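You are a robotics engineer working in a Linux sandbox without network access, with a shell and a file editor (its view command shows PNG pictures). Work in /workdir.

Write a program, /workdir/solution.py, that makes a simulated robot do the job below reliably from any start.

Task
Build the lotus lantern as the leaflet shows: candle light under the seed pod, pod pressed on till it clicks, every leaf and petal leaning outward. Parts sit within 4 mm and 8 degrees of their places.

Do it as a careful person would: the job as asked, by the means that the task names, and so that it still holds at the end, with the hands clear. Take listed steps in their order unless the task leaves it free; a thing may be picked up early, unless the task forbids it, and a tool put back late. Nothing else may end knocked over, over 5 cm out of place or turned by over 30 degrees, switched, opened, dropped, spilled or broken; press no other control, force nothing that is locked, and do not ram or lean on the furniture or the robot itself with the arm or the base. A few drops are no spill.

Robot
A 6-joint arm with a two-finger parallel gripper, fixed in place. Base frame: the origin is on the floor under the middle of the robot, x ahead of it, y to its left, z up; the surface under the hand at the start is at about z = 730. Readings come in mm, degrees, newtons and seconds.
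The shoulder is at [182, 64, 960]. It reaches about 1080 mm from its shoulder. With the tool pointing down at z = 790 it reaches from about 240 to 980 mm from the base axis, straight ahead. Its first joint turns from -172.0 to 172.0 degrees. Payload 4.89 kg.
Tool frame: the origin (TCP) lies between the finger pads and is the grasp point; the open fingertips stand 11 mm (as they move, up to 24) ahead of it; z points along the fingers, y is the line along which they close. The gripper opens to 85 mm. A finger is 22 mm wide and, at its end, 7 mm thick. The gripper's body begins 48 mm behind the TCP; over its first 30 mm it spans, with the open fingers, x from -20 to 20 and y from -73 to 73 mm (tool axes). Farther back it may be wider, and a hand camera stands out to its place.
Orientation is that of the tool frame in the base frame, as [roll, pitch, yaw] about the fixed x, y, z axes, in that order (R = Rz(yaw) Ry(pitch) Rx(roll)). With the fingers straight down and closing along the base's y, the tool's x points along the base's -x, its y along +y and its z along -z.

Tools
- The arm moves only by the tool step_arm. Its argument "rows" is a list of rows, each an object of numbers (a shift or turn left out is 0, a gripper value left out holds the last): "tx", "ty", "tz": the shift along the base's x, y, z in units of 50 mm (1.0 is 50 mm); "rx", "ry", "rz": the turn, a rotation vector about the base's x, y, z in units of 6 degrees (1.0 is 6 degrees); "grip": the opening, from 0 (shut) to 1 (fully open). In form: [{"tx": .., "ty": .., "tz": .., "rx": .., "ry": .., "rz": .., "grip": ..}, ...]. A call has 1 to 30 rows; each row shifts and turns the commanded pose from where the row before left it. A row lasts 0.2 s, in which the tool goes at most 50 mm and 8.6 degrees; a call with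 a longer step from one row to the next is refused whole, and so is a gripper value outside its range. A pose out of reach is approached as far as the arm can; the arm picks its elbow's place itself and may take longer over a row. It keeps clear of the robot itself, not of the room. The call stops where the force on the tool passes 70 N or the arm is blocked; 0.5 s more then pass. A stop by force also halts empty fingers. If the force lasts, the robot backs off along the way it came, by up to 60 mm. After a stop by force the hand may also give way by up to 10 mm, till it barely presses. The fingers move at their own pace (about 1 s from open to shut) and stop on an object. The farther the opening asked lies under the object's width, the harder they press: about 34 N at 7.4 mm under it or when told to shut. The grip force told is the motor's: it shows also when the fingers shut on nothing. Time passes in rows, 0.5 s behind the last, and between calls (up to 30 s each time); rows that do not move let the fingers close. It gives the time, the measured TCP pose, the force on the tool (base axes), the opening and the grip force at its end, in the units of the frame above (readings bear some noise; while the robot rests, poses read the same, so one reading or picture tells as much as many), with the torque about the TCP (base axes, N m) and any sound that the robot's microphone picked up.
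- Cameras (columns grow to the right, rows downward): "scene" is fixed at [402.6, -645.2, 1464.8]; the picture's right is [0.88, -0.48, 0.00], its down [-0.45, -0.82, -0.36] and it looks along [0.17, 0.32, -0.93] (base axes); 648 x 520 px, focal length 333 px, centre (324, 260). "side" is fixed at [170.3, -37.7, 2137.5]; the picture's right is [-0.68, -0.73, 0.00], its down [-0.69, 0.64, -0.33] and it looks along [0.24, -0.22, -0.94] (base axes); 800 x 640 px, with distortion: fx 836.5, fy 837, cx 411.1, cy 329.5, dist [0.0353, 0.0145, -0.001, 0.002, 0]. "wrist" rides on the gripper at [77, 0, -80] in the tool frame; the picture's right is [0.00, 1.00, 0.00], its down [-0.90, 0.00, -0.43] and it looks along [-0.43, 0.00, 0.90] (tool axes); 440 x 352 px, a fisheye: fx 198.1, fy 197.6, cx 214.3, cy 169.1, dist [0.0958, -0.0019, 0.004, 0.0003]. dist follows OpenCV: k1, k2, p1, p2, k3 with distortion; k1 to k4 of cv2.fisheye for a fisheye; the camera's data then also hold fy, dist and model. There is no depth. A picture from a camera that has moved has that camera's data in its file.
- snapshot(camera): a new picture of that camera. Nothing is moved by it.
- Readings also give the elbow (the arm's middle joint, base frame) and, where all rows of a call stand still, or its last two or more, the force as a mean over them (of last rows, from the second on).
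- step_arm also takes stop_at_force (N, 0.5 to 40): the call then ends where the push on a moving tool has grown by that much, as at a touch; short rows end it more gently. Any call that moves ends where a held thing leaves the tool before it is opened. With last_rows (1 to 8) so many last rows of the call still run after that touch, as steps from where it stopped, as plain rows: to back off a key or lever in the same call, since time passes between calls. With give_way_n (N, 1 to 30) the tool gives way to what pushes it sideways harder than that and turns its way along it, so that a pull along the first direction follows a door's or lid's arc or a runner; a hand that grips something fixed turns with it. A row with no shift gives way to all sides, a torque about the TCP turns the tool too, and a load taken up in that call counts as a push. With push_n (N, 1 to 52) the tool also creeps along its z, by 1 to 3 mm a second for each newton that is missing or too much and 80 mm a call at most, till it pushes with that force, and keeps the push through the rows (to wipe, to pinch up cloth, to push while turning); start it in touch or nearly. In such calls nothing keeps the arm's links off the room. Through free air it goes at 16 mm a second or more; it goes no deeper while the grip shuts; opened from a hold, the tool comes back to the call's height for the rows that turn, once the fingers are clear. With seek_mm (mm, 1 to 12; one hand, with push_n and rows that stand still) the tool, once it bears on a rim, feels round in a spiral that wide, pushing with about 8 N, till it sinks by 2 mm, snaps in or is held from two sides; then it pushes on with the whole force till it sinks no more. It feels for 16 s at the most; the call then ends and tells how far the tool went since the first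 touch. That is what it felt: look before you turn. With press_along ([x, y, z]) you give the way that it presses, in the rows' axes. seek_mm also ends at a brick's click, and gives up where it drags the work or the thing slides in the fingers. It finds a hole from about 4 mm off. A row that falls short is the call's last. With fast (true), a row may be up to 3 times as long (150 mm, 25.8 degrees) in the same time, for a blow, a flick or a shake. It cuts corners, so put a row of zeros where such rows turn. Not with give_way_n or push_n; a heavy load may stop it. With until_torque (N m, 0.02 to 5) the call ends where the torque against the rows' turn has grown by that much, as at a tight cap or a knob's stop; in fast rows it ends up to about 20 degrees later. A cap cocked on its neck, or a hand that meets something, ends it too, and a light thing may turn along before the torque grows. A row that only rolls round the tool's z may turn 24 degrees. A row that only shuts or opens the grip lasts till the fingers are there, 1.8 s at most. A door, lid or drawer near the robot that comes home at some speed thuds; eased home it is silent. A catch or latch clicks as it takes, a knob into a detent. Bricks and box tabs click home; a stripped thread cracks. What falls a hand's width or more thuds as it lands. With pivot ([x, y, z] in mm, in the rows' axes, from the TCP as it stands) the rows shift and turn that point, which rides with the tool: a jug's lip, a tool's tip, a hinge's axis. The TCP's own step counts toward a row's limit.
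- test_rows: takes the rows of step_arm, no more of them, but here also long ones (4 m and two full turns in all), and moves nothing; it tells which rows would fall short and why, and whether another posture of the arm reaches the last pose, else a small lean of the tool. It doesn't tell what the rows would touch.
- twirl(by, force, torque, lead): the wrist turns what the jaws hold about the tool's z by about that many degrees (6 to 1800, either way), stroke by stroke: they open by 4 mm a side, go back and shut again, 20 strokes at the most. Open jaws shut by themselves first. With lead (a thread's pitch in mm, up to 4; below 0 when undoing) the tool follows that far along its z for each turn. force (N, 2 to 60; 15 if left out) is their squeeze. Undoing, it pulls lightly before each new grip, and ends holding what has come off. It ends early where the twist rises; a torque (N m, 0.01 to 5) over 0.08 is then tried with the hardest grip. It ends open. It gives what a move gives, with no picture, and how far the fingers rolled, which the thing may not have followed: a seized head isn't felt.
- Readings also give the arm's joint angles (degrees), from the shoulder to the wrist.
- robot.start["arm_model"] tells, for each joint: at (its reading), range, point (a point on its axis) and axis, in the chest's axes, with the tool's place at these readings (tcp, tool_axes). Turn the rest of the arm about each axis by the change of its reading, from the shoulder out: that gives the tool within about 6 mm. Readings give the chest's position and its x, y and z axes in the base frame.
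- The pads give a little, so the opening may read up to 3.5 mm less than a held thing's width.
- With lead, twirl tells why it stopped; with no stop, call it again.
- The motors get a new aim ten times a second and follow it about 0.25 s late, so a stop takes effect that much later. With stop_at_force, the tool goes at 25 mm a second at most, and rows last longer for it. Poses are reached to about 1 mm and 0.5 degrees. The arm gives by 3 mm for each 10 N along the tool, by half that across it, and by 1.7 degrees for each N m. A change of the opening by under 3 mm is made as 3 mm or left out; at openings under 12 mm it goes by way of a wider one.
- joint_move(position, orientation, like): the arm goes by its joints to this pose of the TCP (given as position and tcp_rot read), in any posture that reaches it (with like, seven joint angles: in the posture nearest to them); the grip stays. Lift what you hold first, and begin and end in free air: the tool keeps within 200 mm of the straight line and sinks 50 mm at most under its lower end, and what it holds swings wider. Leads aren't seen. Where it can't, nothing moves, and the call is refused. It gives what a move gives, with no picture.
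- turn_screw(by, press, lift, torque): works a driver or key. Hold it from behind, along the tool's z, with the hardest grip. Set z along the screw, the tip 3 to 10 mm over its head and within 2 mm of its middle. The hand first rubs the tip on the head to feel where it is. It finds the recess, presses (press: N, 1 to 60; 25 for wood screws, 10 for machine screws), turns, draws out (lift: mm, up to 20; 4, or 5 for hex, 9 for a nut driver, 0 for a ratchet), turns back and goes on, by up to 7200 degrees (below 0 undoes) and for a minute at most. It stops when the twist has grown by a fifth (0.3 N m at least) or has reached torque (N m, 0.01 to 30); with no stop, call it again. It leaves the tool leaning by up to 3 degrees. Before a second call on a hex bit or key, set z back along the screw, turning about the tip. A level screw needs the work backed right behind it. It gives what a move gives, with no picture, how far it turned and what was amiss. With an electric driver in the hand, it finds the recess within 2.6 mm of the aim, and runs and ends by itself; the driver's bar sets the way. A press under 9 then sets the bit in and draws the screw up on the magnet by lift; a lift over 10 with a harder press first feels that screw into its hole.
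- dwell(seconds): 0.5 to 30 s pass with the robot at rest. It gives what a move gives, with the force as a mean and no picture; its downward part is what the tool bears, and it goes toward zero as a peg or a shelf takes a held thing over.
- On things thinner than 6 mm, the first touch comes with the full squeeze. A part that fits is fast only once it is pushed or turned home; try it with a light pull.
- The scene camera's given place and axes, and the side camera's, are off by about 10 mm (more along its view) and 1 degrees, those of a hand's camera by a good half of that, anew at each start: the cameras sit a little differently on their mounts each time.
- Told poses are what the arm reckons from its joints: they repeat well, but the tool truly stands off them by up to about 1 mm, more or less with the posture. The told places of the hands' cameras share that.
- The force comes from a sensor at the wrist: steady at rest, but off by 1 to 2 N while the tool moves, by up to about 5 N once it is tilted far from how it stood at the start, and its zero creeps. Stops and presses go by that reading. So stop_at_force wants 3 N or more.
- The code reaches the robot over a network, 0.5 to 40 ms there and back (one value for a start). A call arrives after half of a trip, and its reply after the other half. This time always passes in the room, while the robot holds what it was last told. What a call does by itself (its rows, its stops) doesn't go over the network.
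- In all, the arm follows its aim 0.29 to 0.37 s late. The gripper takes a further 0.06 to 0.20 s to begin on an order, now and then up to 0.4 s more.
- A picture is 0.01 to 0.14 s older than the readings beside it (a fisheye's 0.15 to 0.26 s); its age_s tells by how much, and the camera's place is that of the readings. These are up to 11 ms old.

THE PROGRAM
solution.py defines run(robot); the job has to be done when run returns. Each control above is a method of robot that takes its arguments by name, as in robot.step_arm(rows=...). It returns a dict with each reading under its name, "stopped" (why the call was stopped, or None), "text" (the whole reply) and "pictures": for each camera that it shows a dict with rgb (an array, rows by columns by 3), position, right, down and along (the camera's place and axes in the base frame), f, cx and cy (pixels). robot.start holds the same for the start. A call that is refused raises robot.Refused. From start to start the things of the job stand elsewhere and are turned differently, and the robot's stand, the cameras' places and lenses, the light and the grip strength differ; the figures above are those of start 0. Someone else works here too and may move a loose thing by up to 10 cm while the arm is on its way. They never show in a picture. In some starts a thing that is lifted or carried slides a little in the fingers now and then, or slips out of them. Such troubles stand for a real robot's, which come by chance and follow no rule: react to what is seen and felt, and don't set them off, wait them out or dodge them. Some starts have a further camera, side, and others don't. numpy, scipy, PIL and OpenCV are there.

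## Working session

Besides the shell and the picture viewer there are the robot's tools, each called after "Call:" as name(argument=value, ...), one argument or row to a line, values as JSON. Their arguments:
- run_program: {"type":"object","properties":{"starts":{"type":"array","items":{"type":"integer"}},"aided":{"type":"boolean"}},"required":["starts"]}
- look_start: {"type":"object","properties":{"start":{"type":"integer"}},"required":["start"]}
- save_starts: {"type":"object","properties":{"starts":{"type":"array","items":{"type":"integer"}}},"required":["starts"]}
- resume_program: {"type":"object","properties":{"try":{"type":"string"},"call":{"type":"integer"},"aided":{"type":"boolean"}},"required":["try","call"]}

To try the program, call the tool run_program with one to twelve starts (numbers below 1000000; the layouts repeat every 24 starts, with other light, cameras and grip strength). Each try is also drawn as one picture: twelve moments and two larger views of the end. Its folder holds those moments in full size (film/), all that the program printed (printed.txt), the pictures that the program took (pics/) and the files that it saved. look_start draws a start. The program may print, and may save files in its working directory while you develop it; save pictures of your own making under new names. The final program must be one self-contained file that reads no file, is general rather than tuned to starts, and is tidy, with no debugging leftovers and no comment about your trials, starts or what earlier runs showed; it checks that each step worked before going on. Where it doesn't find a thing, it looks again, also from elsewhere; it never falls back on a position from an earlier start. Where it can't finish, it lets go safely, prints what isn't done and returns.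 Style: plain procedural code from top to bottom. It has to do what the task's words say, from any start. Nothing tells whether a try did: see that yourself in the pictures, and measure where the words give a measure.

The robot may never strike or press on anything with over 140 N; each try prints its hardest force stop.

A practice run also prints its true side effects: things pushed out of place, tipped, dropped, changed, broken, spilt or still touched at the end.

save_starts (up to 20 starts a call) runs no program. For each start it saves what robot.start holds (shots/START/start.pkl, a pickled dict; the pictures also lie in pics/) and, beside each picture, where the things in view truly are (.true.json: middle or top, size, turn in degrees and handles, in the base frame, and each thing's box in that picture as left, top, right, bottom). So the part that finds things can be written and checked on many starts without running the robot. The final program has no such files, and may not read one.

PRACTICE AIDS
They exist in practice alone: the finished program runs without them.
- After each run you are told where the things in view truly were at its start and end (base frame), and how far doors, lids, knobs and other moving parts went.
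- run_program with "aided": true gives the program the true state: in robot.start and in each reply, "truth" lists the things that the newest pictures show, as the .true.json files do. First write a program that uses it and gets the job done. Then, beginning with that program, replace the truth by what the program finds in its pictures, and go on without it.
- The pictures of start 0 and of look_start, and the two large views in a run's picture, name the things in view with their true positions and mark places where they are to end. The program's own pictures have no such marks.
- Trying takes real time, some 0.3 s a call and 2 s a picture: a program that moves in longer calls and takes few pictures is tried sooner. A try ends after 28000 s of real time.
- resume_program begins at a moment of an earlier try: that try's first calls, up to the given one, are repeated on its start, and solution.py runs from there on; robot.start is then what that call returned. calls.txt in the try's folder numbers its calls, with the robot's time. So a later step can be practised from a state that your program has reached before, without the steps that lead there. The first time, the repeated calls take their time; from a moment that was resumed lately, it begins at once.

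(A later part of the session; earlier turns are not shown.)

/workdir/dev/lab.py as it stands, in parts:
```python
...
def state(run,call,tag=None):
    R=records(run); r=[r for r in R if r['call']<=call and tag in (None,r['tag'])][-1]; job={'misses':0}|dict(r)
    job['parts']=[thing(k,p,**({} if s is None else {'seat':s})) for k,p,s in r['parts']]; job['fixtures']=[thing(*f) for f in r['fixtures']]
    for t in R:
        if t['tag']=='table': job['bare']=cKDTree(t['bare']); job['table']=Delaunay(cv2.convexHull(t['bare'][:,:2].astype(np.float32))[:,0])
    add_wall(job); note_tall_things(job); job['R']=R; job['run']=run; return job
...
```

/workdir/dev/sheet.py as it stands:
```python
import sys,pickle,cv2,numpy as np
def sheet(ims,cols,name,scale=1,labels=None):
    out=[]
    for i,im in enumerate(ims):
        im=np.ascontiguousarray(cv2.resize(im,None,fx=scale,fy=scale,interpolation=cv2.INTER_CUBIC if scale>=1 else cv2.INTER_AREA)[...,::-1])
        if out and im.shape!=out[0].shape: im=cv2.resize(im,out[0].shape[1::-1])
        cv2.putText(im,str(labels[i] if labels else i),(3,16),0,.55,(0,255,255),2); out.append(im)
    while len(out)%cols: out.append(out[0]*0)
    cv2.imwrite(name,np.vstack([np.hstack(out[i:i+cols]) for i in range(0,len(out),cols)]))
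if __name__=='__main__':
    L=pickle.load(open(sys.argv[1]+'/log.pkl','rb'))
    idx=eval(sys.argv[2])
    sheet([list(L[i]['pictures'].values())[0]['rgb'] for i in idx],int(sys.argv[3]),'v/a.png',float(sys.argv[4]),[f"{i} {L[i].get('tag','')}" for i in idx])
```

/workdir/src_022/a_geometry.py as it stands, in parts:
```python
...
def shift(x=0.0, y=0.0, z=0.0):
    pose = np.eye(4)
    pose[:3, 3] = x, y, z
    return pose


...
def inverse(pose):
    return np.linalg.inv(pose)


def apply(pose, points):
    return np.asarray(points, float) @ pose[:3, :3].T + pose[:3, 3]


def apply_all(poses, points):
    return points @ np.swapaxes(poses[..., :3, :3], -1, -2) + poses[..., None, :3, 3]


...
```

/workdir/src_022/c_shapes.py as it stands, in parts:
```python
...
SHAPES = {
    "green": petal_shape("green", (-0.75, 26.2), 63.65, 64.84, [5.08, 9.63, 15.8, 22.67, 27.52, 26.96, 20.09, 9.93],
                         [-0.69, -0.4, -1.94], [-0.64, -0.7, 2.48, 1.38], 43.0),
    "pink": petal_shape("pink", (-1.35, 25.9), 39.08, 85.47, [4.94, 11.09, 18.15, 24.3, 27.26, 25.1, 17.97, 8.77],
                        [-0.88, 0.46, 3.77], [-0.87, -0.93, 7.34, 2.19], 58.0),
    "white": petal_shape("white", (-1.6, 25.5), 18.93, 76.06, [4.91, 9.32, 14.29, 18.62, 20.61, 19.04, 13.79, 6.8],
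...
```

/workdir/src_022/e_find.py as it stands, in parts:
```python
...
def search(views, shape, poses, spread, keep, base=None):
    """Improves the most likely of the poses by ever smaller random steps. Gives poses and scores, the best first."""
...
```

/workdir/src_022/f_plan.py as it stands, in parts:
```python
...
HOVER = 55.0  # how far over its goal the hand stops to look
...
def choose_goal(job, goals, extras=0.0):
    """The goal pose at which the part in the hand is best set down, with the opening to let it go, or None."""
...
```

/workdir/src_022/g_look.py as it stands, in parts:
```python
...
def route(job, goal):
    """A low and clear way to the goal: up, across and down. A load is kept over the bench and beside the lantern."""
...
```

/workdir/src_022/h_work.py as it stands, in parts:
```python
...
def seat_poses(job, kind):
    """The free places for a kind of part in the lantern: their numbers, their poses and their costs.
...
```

Call:
run_program(
  starts=[336,337,338,342,343,349,350,351,358,359],
)

```text
start 336: the program ran to its end; ended at 1773 s after 1316 calls; force stops 0; side effects: none; picture: runs/022_start336/film.png
truly, at the start (base frame, mm): green leaf middle [451.0, -695.0, 732.0], turned 101.0 degrees; green leaf middle [612.0, -602.0, 768.0], turned 0.0 degrees; green leaf middle [550.0, -731.0, 732.0], turned 39.0 degrees; green leaf middle [840.0, -604.0, 732.0], turned -144.0 degrees; pink petal middle [693.0, -27.0, 740.0], turned 95.0 degrees; pink petal middle [610.0, -65.0, 787.0], turned 0.0 degrees; pink petal middle [865.0, -38.0, 734.0], turned 64.0 degrees; pink petal middle [401.0, -41.0, 734.0], turned 44.0 degrees; pink petal middle [513.0, -205.0, 734.0], turned -15.0 degrees; pink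 petal middle [569.0, -173.0, 748.0], turned 112.0 degrees; pink petal middle [682.0, -145.0, 787.0], turned 0.0 degrees; pink petal middle [776.0, -186.0, 739.0], turned -36.0 degrees; white petal middle [762.0, -359.0, 736.0], turned 75.0 degrees; white petal middle [714.0, -690.0, 736.0], turned 18.0 degrees; white petal middle [399.0, -427.0, 736.0], turned -146.0 degrees; white petal middle [458.0, -615.0, 742.0], turned 12.0 degrees
truly, at the end (base frame, mm): green leaf middle [588.0, -231.0, 770.0], turned 113.0 degrees; green leaf middle [531.0, -372.0, 770.0], turned -157.0 degrees; green leaf middle [729.0, -288.0, 770.0], turned 23.0 degrees; green leaf middle [671.0, -429.0, 770.0], turned -67.0 degrees; pink petal middle [630.0, -414.0, 801.0], turned -90.0 degrees; pink petal middle [546.0, -330.0, 801.0], turned -180.0 degrees; pink petal middle [690.0, -389.0, 801.0], turned -45.0 degrees; pink petal middle [571.0, -390.0, 801.0], turned -135.0 degrees; pink petal middle [570.0, -271.0, 801.0], turned 135.0 degrees; pink petal middle [714.0, -330.0, 801.0], turned 0.0 degrees; pink petal middle [630.0, -246.0, 801.0], turned 90.0 degrees; pink petal middle [689.0, -270.0, 801.0], turned 45.0 degrees; white petal middle [671.0, -353.0, 816.0], turned -30.0 degrees; white petal middle [630.0, -282.0, 816.0], turned 90.0 degrees; white petal middle [630.0, -378.0, 816.0], turned -90.0 degrees; white petal middle [589.0, -354.0, 816.0], turned -150.0 degrees
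A part (green) slipped out of the fingers.
A part (green) slipped out of the fingers.
A part (pink) slipped out of the fingers.
The lantern is built.

start 337: the program ran to its end; ended at 1780 s after 1198 calls; force stops 0; side effects: none; picture: runs/022_start337/film.png
truly, at the start (base frame, mm): green leaf middle [798.0, 510.0, 732.0], turned -14.0 degrees; green leaf middle [710.0, 673.0, 739.0], turned -20.0 degrees; green leaf middle [433.0, 356.0, 732.0], turned 176.0 degrees; green leaf middle [559.0, 298.0, 732.0], turned -172.0 degrees; pink petal middle [115.0, 488.0, 787.0], turned 90.0 degrees; pink petal middle [150.0, 695.0, 744.0], turned -63.0 degrees; pink petal middle [115.0, 632.0, 787.0], turned 90.0 degrees; pink petal middle [23.0, 768.0, 734.0], turned 6.0 degrees; pink petal middle [243.0, 506.0, 736.0], turned -107.0 degrees; pink petal middle [216.0, 318.0, 734.0], turned -60.0 degrees; pink petal middle [219.0, 635.0, 744.0], turned 177.0 degrees; pink petal middle [242.0, 708.0, 736.0], turned -95.0 degrees; white petal middle [368.0, 417.0, 736.0], turned -104.0 degrees; white petal middle [265.0, 379.0, 736.0], turned -160.0 degrees; white petal middle [731.0, 614.0, 737.0], turned 79.0 degrees; white petal middle [588.0, 476.0, 748.0], turned -16.0 degrees
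truly, at the end (base frame, mm): green leaf middle [479.0, 622.0, 770.0], turned 23.0 degrees; green leaf middle [339.0, 679.0, 770.0], turned 113.0 degrees; green leaf middle [281.0, 538.0, 770.0], turned -157.0 degrees; green leaf middle [422.0, 481.0, 770.0], turned -67.0 degrees; pink petal middle [380.0, 496.0, 801.0], turned -90.0 degrees; pink petal middle [464.0, 580.0, 801.0], turned 0.0 degrees; pink petal middle [380.0, 664.0, 801.0], turned 90.0 degrees; pink petal middle [296.0, 580.0, 801.0], turned -180.0 degrees; pink petal middle [320.0, 639.0, 801.0], turned 135.0 degrees; pink petal middle [440.0, 521.0, 801.0], turned -45.0 degrees; pink petal middle [439.0, 640.0, 801.0], turned 45.0 degrees; pink petal middle [321.0, 520.0, 801.0], turned -135.0 degrees; white petal middle [404.0, 621.0, 816.0], turned 60.0 degrees; white petal middle [356.0, 539.0, 816.0], turned -120.0 degrees; white petal middle [332.0, 579.0, 816.0], turned -180.0 degrees; white petal middle [356.0, 621.0, 816.0], turned 120.0 degrees
A part (pink) slipped out of the fingers.
A part (pink) slipped out of the fingers.
A part (white) slipped out of the fingers.
A part (white) slipped out of the fingers.
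The lantern is built.

start 338: the program ran to its end; ended at 1820 s after 1311 calls; force stops 0; side effects: none; picture: runs/022_start338/film.png
truly, at the start (base frame, mm): green leaf middle [509.0, -410.0, 732.0], turned 32.0 degrees; green leaf middle [702.0, -683.0, 739.0], turned 96.0 degrees; green leaf middle [744.0, -789.0, 732.0], turned -16.0 degrees; green leaf middle [461.0, -688.0, 732.0], turned 23.0 degrees; pink petal middle [422.0, -122.0, 734.0], turned 158.0 degrees; pink petal middle [665.0, -126.0, 734.0], turned -44.0 degrees; pink petal middle [964.0, -88.0, 734.0], turned 109.0 degrees; pink petal middle [837.0, -114.0, 734.0], turned -165.0 degrees; pink petal middle [557.0, -497.0, 734.0], turned -179.0 degrees; pink petal middle [660.0, -307.0, 746.0], turned -25.0 degrees; pink petal middle [752.0, -306.0, 749.0], turned -138.0 degrees; pink petal middle [870.0, -230.0, 739.0], turned 110.0 degrees; white petal middle [617.0, -615.0, 790.0], turned 0.0 degrees; white petal middle [554.0, -604.0, 742.0], turned 13.0 degrees; white petal middle [790.0, -535.0, 743.0], turned 100.0 degrees; white petal middle [666.0, -616.0, 761.0], turned -150.0 degrees
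truly, at the end (base frame, mm): green leaf middle [689.0, -331.0, 770.0], turned 113.0 degrees; green leaf middle [829.0, -389.0, 770.0], turned 23.0 degrees; green leaf middle [631.0, -472.0, 770.0], turned -157.0 degrees; green leaf middle [772.0, -529.0, 770.0], turned -67.0 degrees; pink petal middle [789.0, -371.0, 801.0], turned 45.0 degrees; pink petal middle [646.0, -431.0, 801.0], turned -180.0 degrees; pink petal middle [730.0, -346.0, 801.0], turned 90.0 degrees; pink petal middle [814.0, -430.0, 801.0], turned 0.0 degrees; pink petal middle [671.0, -371.0, 801.0], turned 135.0 degrees; pink petal middle [671.0, -490.0, 801.0], turned -135.0 degrees; pink petal middle [790.0, -489.0, 801.0], turned -45.0 degrees; pink petal middle [730.0, -514.0, 801.0], turned -90.0 degrees; white petal middle [689.0, -407.0, 816.0], turned 150.0 degrees; white petal middle [730.0, -383.0, 816.0], turned 90.0 degrees; white petal middle [771.0, -454.0, 816.0], turned -30.0 degrees; white petal middle [730.0, -478.0, 816.0], turned -90.0 degrees
The lantern is built.

start 342: the program ran to its end; ended at 5201 s after 3432 calls; force stops 0; side effects: lotus outer is still touched; picture: runs/022_start342/film.png
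truly, at the start (base frame, mm): green leaf middle [675.0, -676.0, 733.0], turned -166.0 degrees; green leaf middle [870.0, -563.0, 732.0], turned 173.0 degrees; green leaf middle [607.0, -547.0, 751.0], turned -89.0 degrees; green leaf middle [775.0, -541.0, 768.0], turned 3.0 degrees; pink petal middle [430.0, -42.0, 734.0], turned 47.0 degrees; pink petal middle [660.0, -15.0, 787.0], turned 0.0 degrees; pink petal middle [764.0, -141.0, 739.0], turned -21.0 degrees; pink petal middle [804.0, -15.0, 787.0], turned 0.0 degrees; pink petal middle [421.0, -230.0, 734.0], turned 154.0 degrees; pink petal middle [581.0, 26.0, 739.0], turned 120.0 degrees; pink petal middle [894.0, 24.0, 734.0], turned -148.0 degrees; pink petal middle [517.0, -348.0, 734.0], turned -137.0 degrees; white petal middle [564.0, -394.0, 736.0], turned 15.0 degrees; white petal middle [622.0, -647.0, 737.0], turned -38.0 degrees; white petal middle [818.0, -300.0, 736.0], turned -117.0 degrees; white petal middle [722.0, -393.0, 736.0], turned 170.0 degrees
truly, at the end (base frame, mm): green leaf middle [649.0, -187.0, 770.0], turned 113.0 degrees; green leaf middle [790.0, -242.0, 770.0], turned 23.0 degrees; green leaf middle [735.0, -384.0, 770.0], turned -67.0 degrees; green leaf middle [593.0, -328.0, 770.0], turned -157.0 degrees; pink petal middle [335.0, -481.0, 734.0], turned 177.0 degrees; pink petal middle [347.0, -260.0, 734.0], turned -120.0 degrees; pink petal middle [323.0, -598.0, 734.0], turned -30.0 degrees; pink petal middle [952.0, 20.0, 734.0], turned 120.0 degrees; pink petal middle [608.0, -287.0, 801.0], turned -179.0 degrees; pink petal middle [446.0, -630.0, 734.0], turned -125.0 degrees; pink petal middle [598.0, -670.0, 734.0], turned -151.0 degrees; pink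 petal middle [349.0, -125.0, 788.0], turned -85.0 degrees; white petal middle [448.0, -138.0, 736.0], turned -90.0 degrees; white petal middle [52.0, -748.0, 355.0], turned -112.0 degrees; white petal middle [358.0, -365.0, 736.0], turned -150.0 degrees; white petal middle [478.0, -385.0, 736.0], turned -149.0 degrees
A part (green) slipped out of the fingers.
A part (white) slipped out of the fingers.
A part (pink) slipped out of the fingers.
A part (pink) slipped out of the fingers.
CRASH

start 343: the program ran to its end; ended at 1763 s after 1220 calls; force stops 0; side effects: none; picture: runs/022_start343/film.png
truly, at the start (base frame, mm): green leaf middle [599.0, -705.0, 732.0], turned -29.0 degrees; green leaf middle [741.0, -753.0, 732.0], turned 107.0 degrees; green leaf middle [729.0, -605.0, 768.0], turned 0.0 degrees; green leaf middle [901.0, -607.0, 732.0], turned -77.0 degrees; pink petal middle [496.0, -208.0, 734.0], turned 12.0 degrees; pink petal middle [597.0, -80.0, 748.0], turned -100.0 degrees; pink petal middle [672.0, -143.0, 744.0], turned 79.0 degrees; pink petal middle [732.0, -37.0, 740.0], turned 5.0 degrees; pink petal middle [531.0, -375.0, 734.0], turned 59.0 degrees; pink petal middle [919.0, -71.0, 734.0], turned -51.0 degrees; pink petal middle [803.0, -278.0, 740.0], turned -180.0 degrees; pink petal middle [809.0, -162.0, 787.0], turned -5.0 degrees; white petal middle [679.0, -490.0, 755.0], turned 71.0 degrees; white petal middle [531.0, -541.0, 747.0], turned 6.0 degrees; white petal middle [721.0, -485.0, 751.0], turned -44.0 degrees; white petal middle [799.0, -400.0, 736.0], turned -152.0 degrees
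truly, at the end (base frame, mm): green leaf middle [722.0, -429.0, 770.0], turned -67.0 degrees; green leaf middle [581.0, -372.0, 770.0], turned -157.0 degrees; green leaf middle [779.0, -289.0, 770.0], turned 23.0 degrees; green leaf middle [638.0, -231.0, 770.0], turned 113.0 degrees; pink petal middle [739.0, -270.0, 801.0], turned 45.0 degrees; pink petal middle [680.0, -246.0, 801.0], turned 90.0 degrees; pink petal middle [621.0, -390.0, 801.0], turned -135.0 degrees; pink petal middle [596.0, -331.0, 801.0], turned -180.0 degrees; pink petal middle [620.0, -271.0, 801.0], turned 135.0 degrees; pink petal middle [681.0, -414.0, 801.0], turned -90.0 degrees; pink petal middle [740.0, -389.0, 801.0], turned -45.0 degrees; pink petal middle [764.0, -330.0, 801.0], turned 0.0 degrees; white petal middle [721.0, -354.0, 816.0], turned -30.0 degrees; white petal middle [721.0, -306.0, 816.0], turned 30.0 degrees; white petal middle [680.0, -378.0, 816.0], turned -90.0 degrees; white petal middle [639.0, -307.0, 816.0], turned 150.0 degrees
The lantern is built.

start 349: the program ran to its end; ended at 1914 s after 1289 calls; force stops 0; side effects: none; picture: runs/022_start349/film.png
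truly, at the start (base frame, mm): green leaf middle [560.0, -529.0, 739.0], turned 164.0 degrees; green leaf middle [728.0, -677.0, 732.0], turned -160.0 degrees; green leaf middle [375.0, -367.0, 732.0], turned -54.0 degrees; green leaf middle [797.0, -578.0, 738.0], turned -100.0 degrees; pink petal middle [588.0, -15.0, 787.0], turned 0.0 degrees; pink petal middle [929.0, 67.0, 734.0], turned -73.0 degrees; pink petal middle [743.0, -3.0, 744.0], turned -102.0 degrees; pink petal middle [869.0, -33.0, 734.0], turned -123.0 degrees; pink petal middle [605.0, -143.0, 736.0], turned 14.0 degrees; pink petal middle [673.0, -113.0, 744.0], turned 121.0 degrees; pink petal middle [454.0, -26.0, 734.0], turned 158.0 degrees; pink petal middle [802.0, -143.0, 736.0], turned -158.0 degrees; white petal middle [495.0, -143.0, 736.0], turned 66.0 degrees; white petal middle [469.0, -578.0, 736.0], turned 143.0 degrees; white petal middle [490.0, -297.0, 736.0], turned -156.0 degrees; white petal middle [832.0, -322.0, 736.0], turned -53.0 degrees
truly, at the end (base frame, mm): green leaf middle [721.0, -379.0, 770.0], turned -67.0 degrees; green leaf middle [639.0, -181.0, 770.0], turned 113.0 degrees; green leaf middle [581.0, -322.0, 770.0], turned -157.0 degrees; green leaf middle [779.0, -239.0, 770.0], turned 23.0 degrees; pink petal middle [764.0, -280.0, 801.0], turned 0.0 degrees; pink petal middle [739.0, -221.0, 801.0], turned 45.0 degrees; pink petal middle [680.0, -364.0, 801.0], turned -90.0 degrees; pink petal middle [621.0, -340.0, 801.0], turned -135.0 degrees; pink petal middle [680.0, -196.0, 801.0], turned 90.0 degrees; pink petal middle [740.0, -339.0, 801.0], turned -45.0 degrees; pink petal middle [621.0, -221.0, 801.0], turned 135.0 degrees; pink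 petal middle [596.0, -280.0, 801.0], turned -180.0 degrees; white petal middle [639.0, -257.0, 816.0], turned 150.0 degrees; white petal middle [721.0, -256.0, 816.0], turned 30.0 degrees; white petal middle [639.0, -304.0, 816.0], turned -150.0 degrees; white petal middle [721.0, -304.0, 816.0], turned -30.0 degrees
A part (green) slipped out of the fingers.
A part (green) slipped out of the fingers.
The lantern is built.

start 350: the program ran to its end; ended at 1583 s after 1119 calls; force stops 0; side effects: none; picture: runs/022_start350/film.png
truly, at the start (base frame, mm): green leaf middle [526.0, -569.0, 733.0], turned 134.0 degrees; green leaf middle [657.0, -547.0, 768.0], turned 0.0 degrees; green leaf middle [461.0, -382.0, 732.0], turned 172.0 degrees; green leaf middle [736.0, -571.0, 738.0], turned -65.0 degrees; pink petal middle [502.0, -122.0, 741.0], turned 3.0 degrees; pink petal middle [616.0, -151.0, 739.0], turned -41.0 degrees; pink petal middle [811.0, -102.0, 752.0], turned -169.0 degrees; pink petal middle [731.0, -27.0, 756.0], turned 7.0 degrees; pink petal middle [388.0, -46.0, 734.0], turned -128.0 degrees; pink petal middle [457.0, -199.0, 734.0], turned 164.0 degrees; pink petal middle [693.0, -150.0, 740.0], turned -175.0 degrees; pink petal middle [828.0, -223.0, 734.0], turned -86.0 degrees; white petal middle [507.0, -446.0, 743.0], turned 19.0 degrees; white petal middle [829.0, -294.0, 736.0], turned 36.0 degrees; white petal middle [768.0, -619.0, 736.0], turned 35.0 degrees; white petal middle [871.0, -554.0, 736.0], turned 105.0 degrees
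truly, at the end (base frame, mm): green leaf middle [721.0, -379.0, 770.0], turned -67.0 degrees; green leaf middle [639.0, -181.0, 770.0], turned 113.0 degrees; green leaf middle [581.0, -321.0, 770.0], turned -157.0 degrees; green leaf middle [779.0, -239.0, 770.0], turned 23.0 degrees; pink petal middle [739.0, -220.0, 801.0], turned 45.0 degrees; pink petal middle [740.0, -339.0, 801.0], turned -45.0 degrees; pink petal middle [680.0, -196.0, 801.0], turned 90.0 degrees; pink petal middle [680.0, -364.0, 801.0], turned -90.0 degrees; pink petal middle [764.0, -279.0, 801.0], turned 0.0 degrees; pink petal middle [620.0, -221.0, 801.0], turned 135.0 degrees; pink petal middle [596.0, -280.0, 801.0], turned -180.0 degrees; pink petal middle [621.0, -340.0, 801.0], turned -135.0 degrees; white petal middle [639.0, -304.0, 816.0], turned -150.0 degrees; white petal middle [721.0, -303.0, 816.0], turned -30.0 degrees; white petal middle [680.0, -232.0, 816.0], turned 90.0 degrees; white petal middle [638.0, -257.0, 816.0], turned 150.0 degrees
The lantern is built.

start 351: the program ran to its end; ended at 1571 s after 1102 calls; force stops 0; side effects: none; picture: runs/022_start351/film.png
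truly, at the start (base frame, mm): green leaf middle [418.0, -497.0, 732.0], turned -86.0 degrees; green leaf middle [772.0, -682.0, 732.0], turned 136.0 degrees; green leaf middle [637.0, -545.0, 747.0], turned 145.0 degrees; green leaf middle [749.0, -555.0, 768.0], turned 0.0 degrees; pink petal middle [384.0, -145.0, 734.0], turned 27.0 degrees; pink petal middle [566.0, -13.0, 740.0], turned 12.0 degrees; pink petal middle [690.0, -121.0, 756.0], turned -21.0 degrees; pink petal middle [713.0, 38.0, 734.0], turned 145.0 degrees; pink petal middle [867.0, -1.0, 734.0], turned 3.0 degrees; pink petal middle [597.0, -164.0, 742.0], turned 24.0 degrees; pink petal middle [436.0, -387.0, 734.0], turned -149.0 degrees; pink petal middle [764.0, -223.0, 734.0], turned -137.0 degrees; white petal middle [405.0, -241.0, 736.0], turned 160.0 degrees; white petal middle [451.0, -475.0, 736.0], turned 108.0 degrees; white petal middle [562.0, -621.0, 741.0], turned 95.0 degrees; white petal middle [715.0, -433.0, 747.0], turned -163.0 degrees
truly, at the end (base frame, mm): green leaf middle [671.0, -379.0, 770.0], turned -67.0 degrees; green leaf middle [589.0, -181.0, 770.0], turned 113.0 degrees; green leaf middle [531.0, -321.0, 770.0], turned -157.0 degrees; green leaf middle [729.0, -238.0, 770.0], turned 23.0 degrees; pink petal middle [689.0, -220.0, 801.0], turned 45.0 degrees; pink petal middle [546.0, -280.0, 801.0], turned -180.0 degrees; pink petal middle [714.0, -280.0, 801.0], turned 0.0 degrees; pink petal middle [630.0, -196.0, 801.0], turned 90.0 degrees; pink petal middle [630.0, -364.0, 801.0], turned -90.0 degrees; pink petal middle [690.0, -339.0, 801.0], turned -45.0 degrees; pink petal middle [570.0, -221.0, 801.0], turned 135.0 degrees; pink petal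 middle [571.0, -339.0, 801.0], turned -135.0 degrees; white petal middle [588.0, -257.0, 816.0], turned 150.0 degrees; white petal middle [671.0, -256.0, 816.0], turned 30.0 degrees; white petal middle [589.0, -304.0, 816.0], turned -150.0 degrees; white petal middle [629.0, -232.0, 816.0], turned 90.0 degrees
A part (green) slipped out of the fingers.
The lantern is built.

start 358: the program ran to its end; ended at 1646 s after 1153 calls; force stops 0; side effects: none; picture: runs/022_start358/film.png
truly, at the start (base frame, mm): green leaf middle [670.0, 455.0, 732.0], turned 62.0 degrees; green leaf middle [608.0, 598.0, 752.0], turned 23.0 degrees; green leaf middle [745.0, 649.0, 732.0], turned 101.0 degrees; green leaf middle [619.0, 820.0, 732.0], turned 77.0 degrees; pink petal middle [342.0, 365.0, 734.0], turned -75.0 degrees; pink petal middle [280.0, 705.0, 739.0], turned -94.0 degrees; pink petal middle [151.0, 741.0, 736.0], turned -147.0 degrees; pink petal middle [249.0, 362.0, 734.0], turned 92.0 degrees; pink petal middle [145.0, 488.0, 787.0], turned 90.0 degrees; pink petal middle [145.0, 560.0, 787.0], turned 90.0 degrees; pink petal middle [-31.0, 615.0, 734.0], turned -103.0 degrees; pink petal middle [16.0, 451.0, 743.0], turned -25.0 degrees; white petal middle [446.0, 675.0, 740.0], turned -79.0 degrees; white petal middle [499.0, 392.0, 736.0], turned 51.0 degrees; white petal middle [478.0, 522.0, 743.0], turned 43.0 degrees; white petal middle [433.0, 643.0, 737.0], turned -172.0 degrees
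truly, at the end (base frame, mm): green leaf middle [372.0, 481.0, 770.0], turned -67.0 degrees; green leaf middle [231.0, 538.0, 770.0], turned -157.0 degrees; green leaf middle [289.0, 679.0, 770.0], turned 113.0 degrees; green leaf middle [429.0, 622.0, 770.0], turned 23.0 degrees; pink petal middle [389.0, 640.0, 801.0], turned 45.0 degrees; pink petal middle [271.0, 520.0, 801.0], turned -135.0 degrees; pink petal middle [414.0, 580.0, 801.0], turned 0.0 degrees; pink petal middle [390.0, 521.0, 801.0], turned -45.0 degrees; pink petal middle [270.0, 639.0, 801.0], turned 135.0 degrees; pink petal middle [331.0, 496.0, 801.0], turned -90.0 degrees; pink petal middle [246.0, 580.0, 801.0], turned -180.0 degrees; pink petal middle [330.0, 664.0, 801.0], turned 90.0 degrees; white petal middle [307.0, 621.0, 816.0], turned 120.0 degrees; white petal middle [307.0, 538.0, 816.0], turned -120.0 degrees; white petal middle [354.0, 539.0, 816.0], turned -60.0 degrees; white petal middle [354.0, 621.0, 816.0], turned 60.0 degrees
A part (pod) slipped out of the fingers.
A part (white) slipped out of the fingers.
The lantern is built.

start 359: the program ran to its end; ended at 1903 s after 1242 calls; force stops 0; side effects: none; picture: runs/022_start359/film.png
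truly, at the start (base frame, mm): green leaf middle [867.0, -667.0, 732.0], turned -92.0 degrees; green leaf middle [709.0, -555.0, 768.0], turned 0.0 degrees; green leaf middle [459.0, -433.0, 732.0], turned -170.0 degrees; green leaf middle [927.0, -570.0, 732.0], turned -67.0 degrees; pink petal middle [538.0, -109.0, 734.0], turned 174.0 degrees; pink petal middle [737.0, -44.0, 748.0], turned -55.0 degrees; pink petal middle [483.0, -225.0, 734.0], turned 141.0 degrees; pink petal middle [861.0, -18.0, 787.0], turned 1.0 degrees; pink petal middle [484.0, -31.0, 734.0], turned -32.0 degrees; pink petal middle [583.0, -328.0, 734.0], turned 80.0 degrees; pink petal middle [796.0, -111.0, 744.0], turned 83.0 degrees; pink petal middle [948.0, 2.0, 734.0], turned -77.0 degrees; white petal middle [630.0, -461.0, 748.0], turned -100.0 degrees; white petal middle [653.0, -661.0, 737.0], turned -9.0 degrees; white petal middle [552.0, -451.0, 736.0], turned -63.0 degrees; white petal middle [511.0, -606.0, 736.0], turned -146.0 degrees
truly, at the end (base frame, mm): green leaf middle [631.0, -322.0, 770.0], turned -157.0 degrees; green leaf middle [829.0, -238.0, 770.0], turned 23.0 degrees; green leaf middle [688.0, -181.0, 770.0], turned 113.0 degrees; green leaf middle [772.0, -379.0, 770.0], turned -67.0 degrees; pink petal middle [730.0, -196.0, 801.0], turned 90.0 degrees; pink petal middle [790.0, -339.0, 801.0], turned -45.0 degrees; pink petal middle [814.0, -280.0, 801.0], turned 0.0 degrees; pink petal middle [789.0, -220.0, 801.0], turned 45.0 degrees; pink petal middle [731.0, -364.0, 801.0], turned -90.0 degrees; pink petal middle [646.0, -281.0, 801.0], turned -180.0 degrees; pink petal middle [670.0, -221.0, 801.0], turned 135.0 degrees; pink petal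 middle [671.0, -340.0, 801.0], turned -135.0 degrees; white petal middle [730.0, -328.0, 816.0], turned -90.0 degrees; white petal middle [771.0, -304.0, 816.0], turned -30.0 degrees; white petal middle [689.0, -256.0, 816.0], turned 150.0 degrees; white petal middle [771.0, -256.0, 816.0], turned 30.0 degrees
A part (green) slipped out of the fingers.
The lantern is built.
```

```bash
cd /workdir; python3 dev/seq.py 022 | cut -c1-420; tail -4 runs/022_start342/out.txt | cut -c1-160; grep -n "left the tool\|SURVEY\|SEARCH\|thud\|BASE" runs/022_start342/out.txt | cut -c1-200
```

```text
336  c p[tap2] p~ p~ w> w~ w~ g g[slip]! g[slip]! g g g'''''! g p p'''''[thud]! p p p p p p[slip]x p p w~ w w w w w w~ w'' END t1773 cpu92
337  c p p~ w~ p~ w~ w~ p> p> p~[slip] p~ g' g g w~ g p p p~[slip] p p p p p~ p'' p w w[slip]x w w w w w~[slip]x w~ w END t1780 cpu98
338  c p? p p~ p~ p~ w~ w~ g~ w> p> g g g'''''! g g p p p p~ p p p p~ p p~ p w w w~ w' w w w~ w END t1820 cpu131
342  c p[tap1] p~ p~ w~ w~ w~ w> w~ g g g[slip]! g w~ g p p p p p p p p w w w w w w[slip]![thud] S S S SEARCH w~ w~ w~x w~ w~ w~ p~ p~[slip]x p~ p~ p~ p~ p~ p~ p~ g~ g~ g~ g~ g g g g p p p p p[slip]x p[slip]x p p p p w w w w w'' S S S SEARCH w~ w~ w~x w~ w~x w~x w~x w~x w~ w~ p~ p~? p~ p~ p~ p~ p~ p~? p~ p~ g~ g~ g~ g~ g g g g p p TimeoutError END t5200 cpu671
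343  c p p~ p~ w~ w~ w~ g~ p~ p> g~ p> p~ g g g g p p p p p p p~ p p> p~ p w w w w w w END t1763 cpu112
349  c p p~ w~ w~ p~ w> w~ p> p~ g[slip]x g g~ g g[slip]x g~ g g~ g p p p p~ p p p~ p p~ p p w w w w w'''''! w w END t1914 cpu101
350  cx c p p~ p~ w~ w~ p~ g g g g> g~ g p p p p p~ p p p p w w w w w w> w~ w END t1583 cpu101
351  c p p~ w~ w~ p~ g~ g g g g[slip]x g p p p p p~ p p p p~ p w~ w w w~ w w' w' w~ w END t1571 cpu75
358  c p[slip]! p p~ w~ w~ w~ g~ g g g g~ g p p p p'' p' p~ p p p~ p w w w w w w~ w[slip]! w~ w' END t1646 cpu95
359  c p[tap49]'! p[tap1] p~ p~ g~ g~ g[slip]x g g g g p p p p p p~ p p p~ p w~ w' w w! w w~ w w' w> w~ w BASE END t1903 cpu96
                                         ^^^^^^^^^^^^^^^^^^
TimeoutError

3432 5200   END cpu671 mem324
93: 408  570   !! stopped in row 5: the held thing left the tool; the commanded pose is now the measured one [] [-0.8, -0.9, -0.8] 41.2
264:1050 1453   !! stopped in row 6: the held thing left the tool; the commanded pose is now the measured one ['heard: thud, thud, thud'] [2.3, -3.3, -1.1] 26.9
267:1051 1455   !!  ['heard: thud'] [0.8, -1.8, -0.2] 85.1
270:1066 1469  SURVEY []
273:1096 1518  SURVEY []
274:1130 1567  SURVEY []
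275:1164 1615  SEARCH LANTERN
347:1375 1974   !! stopped in row 1: the held thing left the tool; the commanded pose is now the measured one [] [0.8, -1.7, -0.8] 42.1
542:2049 3009   !! stopped in row 5: the held thing left the tool; the commanded pose is now the measured one [] [2.8, -2.2, -2.0] 40.5
547:2063 3033   !! stopped in row 6: the held thing left the tool; the commanded pose is now the measured one [] [1.5, -1.5, -1.6] 40.5
647:2448 3612  SURVEY []
650:2478 3653  SURVEY []
651:2512 3702  SURVEY []
652:2546 3749  SEARCH LANTERN
```

View /workdir/runs/022_start342/film.png

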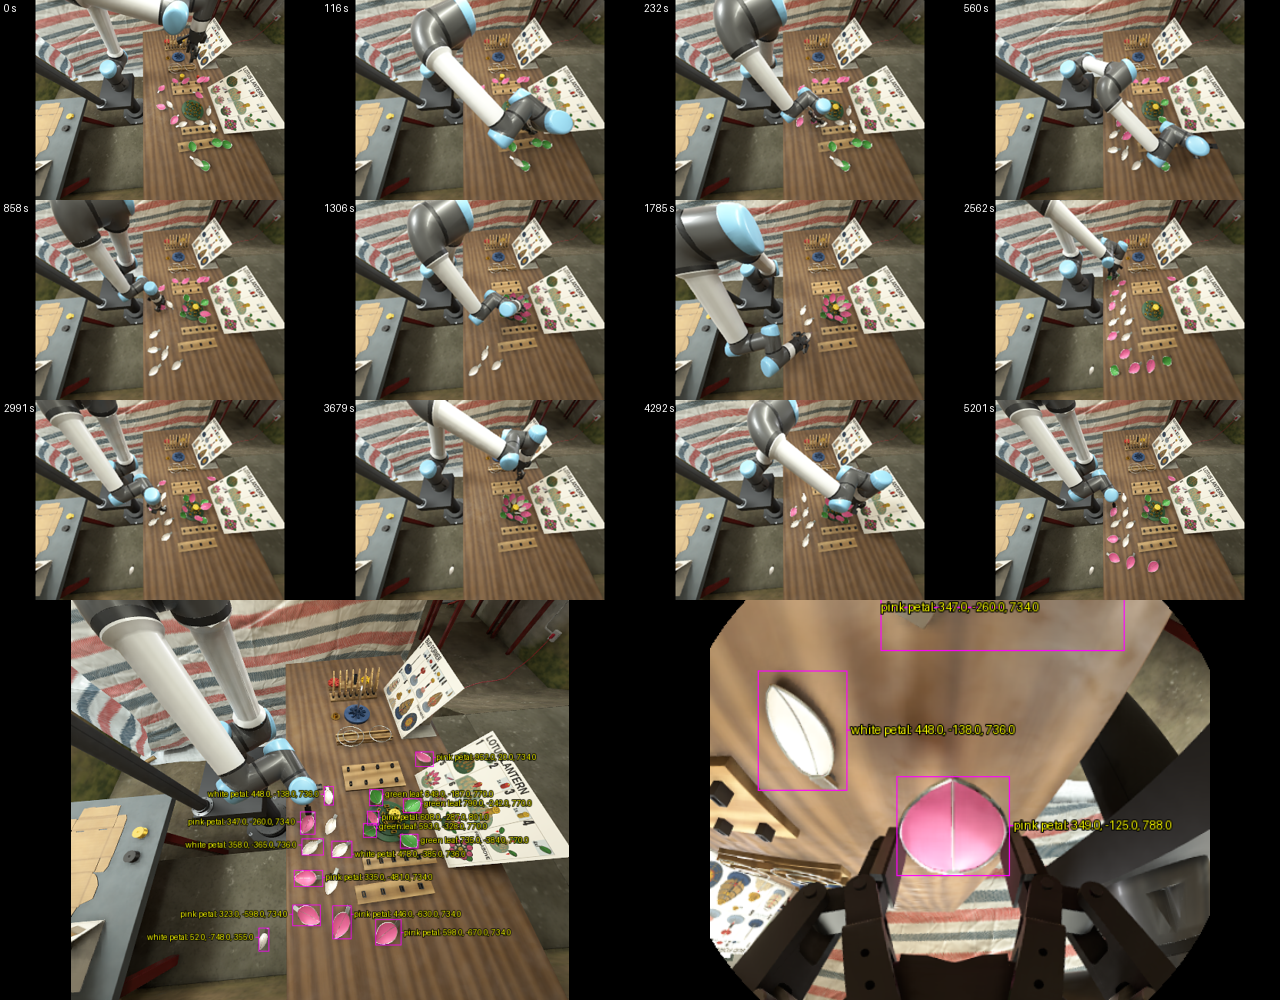

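```bash
cd /workdir; sed -n '259,272p' runs/022_start342/out.txt | cut -c1-170; cd dev; cat > t83.py <<'E'
from lab import *
import re
for d in sorted(glob.glob('/workdir/runs/0[12][129]_start*')):
    run=os.path.basename(d)
    if run[:3] not in ('019','021','022'): continue
    L=open(d+'/out.txt').read().split('\n')
    for i,l in enumerate(L):
        if 'left the tool' not in l: continue
        call=int(l.split()[0]); row=int(re.search(r'row (\d+)',l).group(1))
        if not ('take True' in L[i-1] and int(L[i-1].split()[0])>=call-2): continue
        job=state(run,call-1,'load'); k=job['load'][0]; N,G,C=seat_poses(job,k); c=choose_goal(job,G,C)
        if not c: continue
        P=np.array([job['aim']]+route(job,shift(z=HOVER)@G[c[0]]@inverse(job['load'][1]))); X=apply(inverse(job['bench']),apply_all(P@job['load'][1],SHAPES[k]['centre'][None])[:,0])
        row=min(row+30*(call-1-job['call']),len(X)-1); nxt=[x for x in L[i:i+8] if ' parts ' in x]
        T=apply(inverse(job['bench']),job['bare'].data)
        print(run,call,k,'row',row,'of',len(X)-1,'at',X[max(row-2,0)].round(),'v',((X[max(row-1,1)]-X[max(row-2,0)])*5).round(),'edge x %d'%T[:,0].min(),'->',re.search(r"new \[(.*?)\]",nxt[0]).group(1)[:40] if nxt else None)
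E
python3 t83.py
```

```text
1035 1431   FIT True white 3 44.2
1041 1440  TASK white(-355,-393,z6 r725 t72) fit c3.7 w41 o56 lean36 t36T m1.80 cpu80
1043 1443   approach True q0.91 s1.0 [ 0.2 -0.1  0. ]
1049 1451    load q0.75/k0.70 [-0.6  0.1  0.1] [ 0.3  0.4 -0.3]
1049 1451   take True w 40.7
1050 1453   !! stopped in row 6: the held thing left the tool; the commanded pose is now the measured one ['heard: thud, thud, thud'] [2.3, -3.3, -1.1] 26.9
1050 1453   BRING False 0
1050 1453   FIT False white None None
1051 1455   !!  ['heard: thud'] [0.8, -1.8, -0.2] 85.1
1066 1469    base q0.67 n199 [-0.1  0.  -0.2]
1066 1469   CHECK True ca0 q0.00 s0.0 d0.0 a0 | po0 q0.72 s0.5 d0.2 a0 | gr3 q0.67 s0.3 d1.0 a3 | gr0 q0.68 s0.3 d0.9 a3 | gr1 q0.86 s0.4 d0.9 a3 | gr2 q0.55 s0.2 d1.0 a3
1066 1469  SURVEY []
1090 1503  parts 20 new ['white(-420,-115,z50 r443 t39) 0.88'] gone [] doubted 0
1096 1518  parts 19 new [] gone ['white(-420,-115,z50 r443 t39)'] doubted 0
019_start313 727 pink row 3 of 18 at [-216.  -87.   93.] v [  0.   0. 150.] edge x -448 -> 'pink(-171,-38,z8 r543 t57) 1.50'
019_start321 835 pink row 7 of 10 at [ 50. 252. 110.] v [-102. -135.   23.] edge x -424 -> 'pink(64,268,z22 r688 t58) 1.76'
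019_start321 1006 white row 7 of 30 at [-167. -224.  182.] v [110. -14.   1.] edge x -424 -> 'white(-118,-224,z11 r746 t104) 1.38'
019_start322 1036 white row 17 of 28 at [  27. -264.  185.] v [58. 83.  3.] edge x -424 -> 'white(45,-216,z17 r861 t98) 1.02'
019_start322 1147 white row 4 of 18 at [-272.   40.  141.] v [  0.   0. 200.] edge x -424 -> 'white(-277,2,z5 r473 t71) 1.75'
021_start345 736 pink row 5 of 12 at [-254.  138.  101.] v [ -33. -177.   17.] edge x -424 -> 'pink(-233,177,z8 r414 t57) 1.35'
021_start345 1092 white row 5 of 15 at [-262. -321.  182.] v [ 55. 214.  -6.] edge x -424 -> 'white(-283,-336,z5 r743 t107) 1.37'
021_start352 448 green row 5 of 10 at [-151. -232.  102.] v [136.  97.   7.] edge x -424 -> 'green(-99,-248,z24 r779 t37) 1.61', 'gr
022_start336 311 green row 4 of 15 at [ -68. -373.  101.] v [ 41. 106.   4.] edge x -431 -> 'green(-31,-386,z14 r897 t43) 1.60'
022_start336 336 green row 7 of 31 at [ -22. -348.  101.] v [12. 48.  2.] edge x -431 -> 'green(-1,-306,z21 r854 t32) 1.48'
022_start342 408 green row 5 of 11 at [  96. -265.  102.] v [-192.   62.    6.] edge x -424 -> 'green(95,-273,z31 r904 t22) 1.44'
022_start342 1050 white row 6 of 21 at [-351. -352.  182.] v [ 27. 207.   1.] edge x -424 -> 'white(-420,-115,z50 r443 t39) 0.88'
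022_start358 98 pod row 6 of 10 at [141. 224. 112.] v [-118. -187.    5.] edge x -440 -> 'pod(158,282,z27 r735 t78) 1.16', 'pink(
022_start358 1066 white row 30 of 40 at [-201.    9.  211.] v [84. 32. -0.] edge x -440 -> 'white(-147,-2,z5 r512 t72) 1.68'
```

```bash
cd /workdir; for s in 336 338 349; do echo == $s; python3 - <<E
L=open('runs/022_start$s/out.txt').read().split('\n')
T=[i for i,l in enumerate(L) if 'TASK' in l]+[len(L)]
for a,b in zip(T,T[1:]):
    if sum('press False' in l for l in L[a:b])>=5: print('\n'.join(l[:150] for l in L[a:b] if 'CHECK' not in l and ' base ' not in l))
E
done; echo == 359; sed -n '/TASK pod/,/FIT True pod/p' runs/022_start359/out.txt | cut -c1-150; grep -B9 -A9 "BASE AGAIN" runs/022_start359/out.txt | cut -c1-130
```

```text
== 336
 434  588  TASK green(200,-281,z14 r983 t43) fit c4.5 w56 o66 lean56 t-12 m1.66 cpu46
 436  592   approach True q0.83 s1.0 [-0.5 -0.1  0. ]
 442  600    load q0.86/k0.74 [-0.3 -0.5  0.2] [-0.5  0.3  0.8]
 442  600   take True w 56.3
 444  604    load q0.95/k0.75 [ 0. -0.  0.] [0. 0. 0.]
 446  605    load q0.89/k0.76 [ 0. -0.  0.] [0. 0. 0.]
 453  614   press False 14.7:-0 13.8:-0 12.7:1 11.6:2 11.4:4 11.4:2 aside [0.2 0. ] 
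 456  616    load q0.85/k0.72 [ 0. -0.  0.] [0. 0. 0.]
 460  621   press False 15.0:1 14.6:3 13.9:0 aside [0. 0.] 
 463  624    load q0.84/k0.68 [ 0.9 -0.4 -0.6] [-0.8 -1.  -0.9]
 468  630   press False 15.0:-0 14.0:2 13.4:4 13.4:3 aside [0. 0.] 
 471  632    load q0.84/k0.81 [ 0. -0.  0.] [0. 0. 0.]
 477  639   press False 15.0:-0 13.8:0 12.8:2 12.4:4 12.4:3 aside [0. 0.] 
 480  642    load q0.79/k0.68 [ 0. -0.  0.] [0. 0. 0.]
 487  650   press False 14.6:0 13.5:0 12.3:0 12.2:2 11.5:4 11.4:4 aside [0. 0.] 
 489  653   PUT (0.0, 70.7) green(-296,-344,z14 r729 t43)
 491  656    load q0.90/k0.64 [-2.7 -0.6  2.1] [-1.4  3.1 -1.2]
 495  663   FIT False green 3 71.3
 596  788  TASK pink(-223,64,z9 r436 t58) fit c1.6 w55 o70 lean30 t27 m1.66 cpu54
 598  793   approach True q0.95 s1.0 [-0.1 -0.   0. ]
 604  801    load q0.92/k0.70 [0.  0.3 0.1] [-0.  -0.2  0.4]
 604  801   take True w 54.8
 606  804    load q0.80/k0.11 [49.9  1.5 -4.5] [  1.5 -46.7   0.4]
 608  807    load q0.77/k0.74 [0. 0. 0.] [0. 0. 0.]
 608  807   BRING True 1
 610  809    load q0.78/k0.76 [0. 0. 0.] [0. 0. 0.]
 627  830   press False 14.9:-0 13.0:-1 11.7:-0 10.5:-0 8.9:-0 6.8:-0 3.8:-0 2.8:-0 1.6:-0 -0.1:-1 -1.2:-1 -2.1:-0 -3.3:-0 -5.4:-0 -6.5:-1 -7.4:-0 asi
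 630  833    load q0.80/k0.75 [0. 0. 0.] [0. 0. 0.]
 647  854   press False 14.6:0 12.6:1 11.8:0 10.6:0 9.4:1 6.4:0 3.7:1 2.6:1 1.6:1 -0.4:1 -1.2:1 -2.5:1 -3.3:0 -5.4:0 -6.5:0 -7.5:0 aside [0. 0.] 
 650  858    load q0.86/k0.74 [0. 0. 0.] [0. 0. 0.]
 666  877   press False 14.3:-0 13.2:0 12.4:1 10.2:1 9.0:1 6.9:1 4.1:0 2.0:0 -0.3:1 -1.4:1 -2.4:1 -3.3:0 -5.5:0 -6.5:0 -7.3:0 aside [0. 0.] 
 669  881    load q0.81/k0.74 [0. 0. 0.] [0. 0. 0.]
 685  901   press False 14.0:0 13.1:-0 12.1:-0 10.1:-0 9.0:0 6.9:-0 4.0:-1 2.8:-0 0.9:-0 -0.1:-0 -1.0:-0 -2.8:-0 -3.9:0 -4.8:0 -7.0:0 aside [0. 0.] 
 688  904    load q0.85/k0.70 [0. 0. 0.] [0. 0. 0.]
 704  924   press False 14.6:-0 13.3:-0 12.3:0 10.3:0 9.3:1 7.3:0 4.3:0 2.4:0 -0.1:1 -1.0:0 -1.8:1 -4.0:1 -4.9:1 -5.9:0 -7.9:0 aside [0. 0.] 
 706  927   PUT (0.0, 69.5) pink(-288,-7,z35 r441 t27)
 708  932    load q0.82/k0.71 [0. 0. 0.] [0. 0. 0.]
 711  936   !!  ['heard: thud'] [0.1, 1.0, 3.8] 69.6
 712  938   FIT False pink 7 69.5
 718  945   parts 20 new ['pink(-283,-4,z8 r441 t57) 1.71'] gone ['pink(-288,-7,z36 r441 t28)'] doubted 0
== 338
 474  669  TASK green(-375,-312,z13 r797 t42) fit c1.1 w56 o71 lean30 t11 m1.84 cpu71
 476  671   approach True q0.99 s1.0 [-0.4  0.   0. ]
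 482  679    load q0.93/k0.85 [-0.4  0.1  0.1] [-0.3 -0.2 -0.4]
 482  679   take True w 56.5
 484  682    load q0.99/k0.99 [-0.  0.  0.] [0. 0. 0.]
 486  684    load q0.92/k0.91 [-0.  0.  0.] [0. 0. 0.]
 493  693   press False 15.6:-0 13.4:0 13.0:1 11.9:2 11.7:4 10.3:0 aside [-0.3 -0.1] 
 496  695    load q0.96/k0.89 [-0.  0.  0.] [0. 0. 0.]
 500  700   press False 15.3:1 15.1:4 15.1:3 aside [0. 0.] 
 503  702    load q0.95/k0.93 [-0.  0.  0.] [0. 0. 0.]
 508  708   press False 15.0:1 15.0:2 14.2:4 14.2:3 aside [0. 0.] 
 511  710    load q0.94/k0.85 [-0.  0.  0.] [0. 0. 0.]
 517  718   press False 15.5:0 13.9:1 13.8:3 13.3:5 13.3:3 aside [0. 0.] 
 520  720    load q0.92/k0.78 [-0.  0.  0.] [0. 0. 0.]
 526  727   press False 14.8:0 13.9:0 13.1:2 12.6:5 12.6:4 aside [0. 0.] 
 528  730   PUT (0.0, 71.5) green(-311,-216,z13 r737 t43)
 530  733    load q0.96/k0.77 [-2.7 -0.2  1.9] [-0.6  3.6 -0.1]
 534  739   FIT False green 2 71.5
== 349
1132 1686  TASK white(-208,-299,z6 r701 t71) fit c4.4 w41 o56 lean35 t36T m1.57 cpu94
1134 1691   approach True q0.85 s1.0 [-0.2  0.2 -0. ]
1140 1700    load q0.73/k0.55 [-2.5  0.9  1.7] [2.1 5.6 1.4]
1140 1700   take True w 40.8
1142 1706    load q0.72/k0.35 [ 4.1 -1.6 -1.2] [-2.4 -5.4 -4.1]
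1144 1708    load q0.72/k0.62 [-0. -0.  0.] [0. 0. 0.]
1150 1716   press False 15.0:0 13.7:1 12.6:2 12.1:4 11.7:4 aside [0.2 0. ] 
1153 1718    load q0.71/k0.53 [-0. -0.  0.] [0. 0. 0.]
1159 1726   press False 14.6:-0 13.7:1 12.6:2 11.9:4 11.8:4 aside [0. 0.] 
1162 1729    load q0.62/k0.64 [-0. -0.  0.] [0. 0. 0.]
1166 1734   press False 14.8:1 14.7:5 14.8:3 aside [0. 0.] 
1169 1737    load q0.77/k0.70 [-0. -0.  0.] [0. 0. 0.]
1173 1742   press False 14.8:0 14.5:4 14.5:3 aside [0. 0.] 
1176 1744    load q0.71/k0.71 [-0. -0.  0.] [0. 0. 0.]
1182 1752   press False 14.7:-0 13.8:1 12.9:3 12.7:5 12.7:3 aside [0. 0.] 
1184 1755   PUT (0.0, 55.8) white(-224,-272,z6 r669 t72)
1187 1763    load q0.87/k0.64 [-0.6  0.4  0.3] [0.2 1.  0.5]
1191 1770   FIT False white 0 46.8
== 359
  89  136  TASK pod(81,359,z24 r757 t0) fit c0.2 w45 o60 lean3 t-3 m1.65 cpu27
  91  142   approach True q0.99 s1.0 [ 0.5 -0.1  0. ]
  97  150    load q0.87/k0.79 [-0.2 -0.1  0. ] [0.  0.1 0. ]
  97  150   take True w 43.1
  99  154    load q0.27/k0.20 [-0.  0.  0.] [0. 0. 0.]
  99  154    base q0.85 n254 [ 0.1 -0.3  0. ]
 101  156    base q0.86 n219 [0.3 0.1 0.1]
 157  269   TAP False 49 [-2.8  0.9 -0.2]
 157  269   press False 11.4:-3 11.3:-1 11.3:1 11.3:3 11.2:6 11.2:9 11.2:7 11.0:7 11.0:7 11.0:6 11.0:7 11.1:6 11.3:7 11.3:7 11.1:6 11.3:7 11.0:6 11.0:
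 159  272   PUT (0.0, 58.1) pod(-312,-39,z24 r479 t0)
 161  275    load q0.25/k0.14 [-0.  0.  0.] [0. 0. 0.]
 164  284   FIT False pod 0 58.1
 170  291   parts 20 new ['pod(-315,-33,z25 r472 t0) 1.72'] gone ['pod(-312,-39,z24 r479 t0)'] doubted 2
 180  302    base q0.73 n1866 [-0.6  0.2 -0.1]
 180  302   CHECK True ca0 q0.98 s0.5 d0.1 a0
 180  302  TASK pod(-315,-33,z25 r472 t0) fit c0.2 w45 o60 lean3 t4 m1.72 cpu29
 183  310   approach True q0.97 s1.0 [0.1 0.1 0. ]
 189  318    load q0.92/k0.92 [-0.2 -0.1 -0.3] [-0.  0. -0.]
 189  318   take True w 44.4
 191  321    load q0.78/k0.73 [-0.  0. -0.] [0. 0. 0.]
 191  321    base q0.82 n280 [-0.1 -0.  -0.1]
 193  323    base q0.87 n251 [-0.  -0.1  0.1]
 200  334   TAP True 1 [-0.4  0.1  0. ]
 209  345   !!  ['heard: snap'] [-3.0, 1.6, 12.3] 44.4
 210  346   press True 13.4:0 12.1:1 12.0:5 12.0:6 11.8:8 8.2:-0 7.2:0 5.1:-0 2.0:-0 1.4:1 1.3:4 1.2:6 1.2:8 1.1:10 -0.0:12 -0.0:7 aside [-0.3  0.3] 
 212  350   FIT True pod 0 59.4
1183 1815   PUT (0.0, 55.7) white(-232,-303,z6 r729 t72)
1185 1819    load q0.82/k0.68 [-0. -0.  0.] [0. 0. 0.]
1195 1834  TASK white(-232,-302,z6 r727 t71) fit c3.7 w41 o56 lean35 t36T m1.72 cpu94
1198 1842   approach True q0.92 s1.0 [0.3 0.1 0. ]
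1204 1850    load q0.86/k0.52 [-0.5  1.5  0.1] [1.2 0.5 0.4]
1204 1850   take True w 40.7
1206 1856    load q0.70/k0.29 [ 3.2 -0.6 -0.2] [-0.3 -1.6  0.2]
1206 1856    base q0.28 n14 [-0.2 -0.4  0. ]
1212 1862    base q0.79 n153 [-0.5 -0.7 -0.1]
1212 1862   BASE AGAIN True
1214 1865    load q0.79/k0.81 [ 0. -0.  0.] [0. 0. 0.]
1214 1865    base q0.47 n16 [-0.2 -0.3 -0. ]
1214 1865   BRING True 1
1216 1867    load q0.62/k0.55 [ 0. -0.  0.] [0. 0. 0.]
1216 1867    base q0.40 n11 [0.2 0.  0. ]
1230 1885   press True 14.4:1 13.0:1 12.3:1 10.5:1 9.4:1 6.3:1 4.0:1 1.3:1 0.6:2 0.5:5 0.6:3 0.6:3 0.5:4 aside [0. 0.] True@1.0
1232 1889   FIT True white 1 44.0
1242 1903   base q0.77 n125 [-0.2  0.2  0.1]
1242 1903  CHECK True ca0 q0.00 s0.0 d0.0 a0 | po0 q0.72 s0.5 d0.2 a0 | gr2 q0.80 s0.3 d1.3 a3 | gr3 q0.59 s0.2 d0.7 a3 | gr1 q0.4
```

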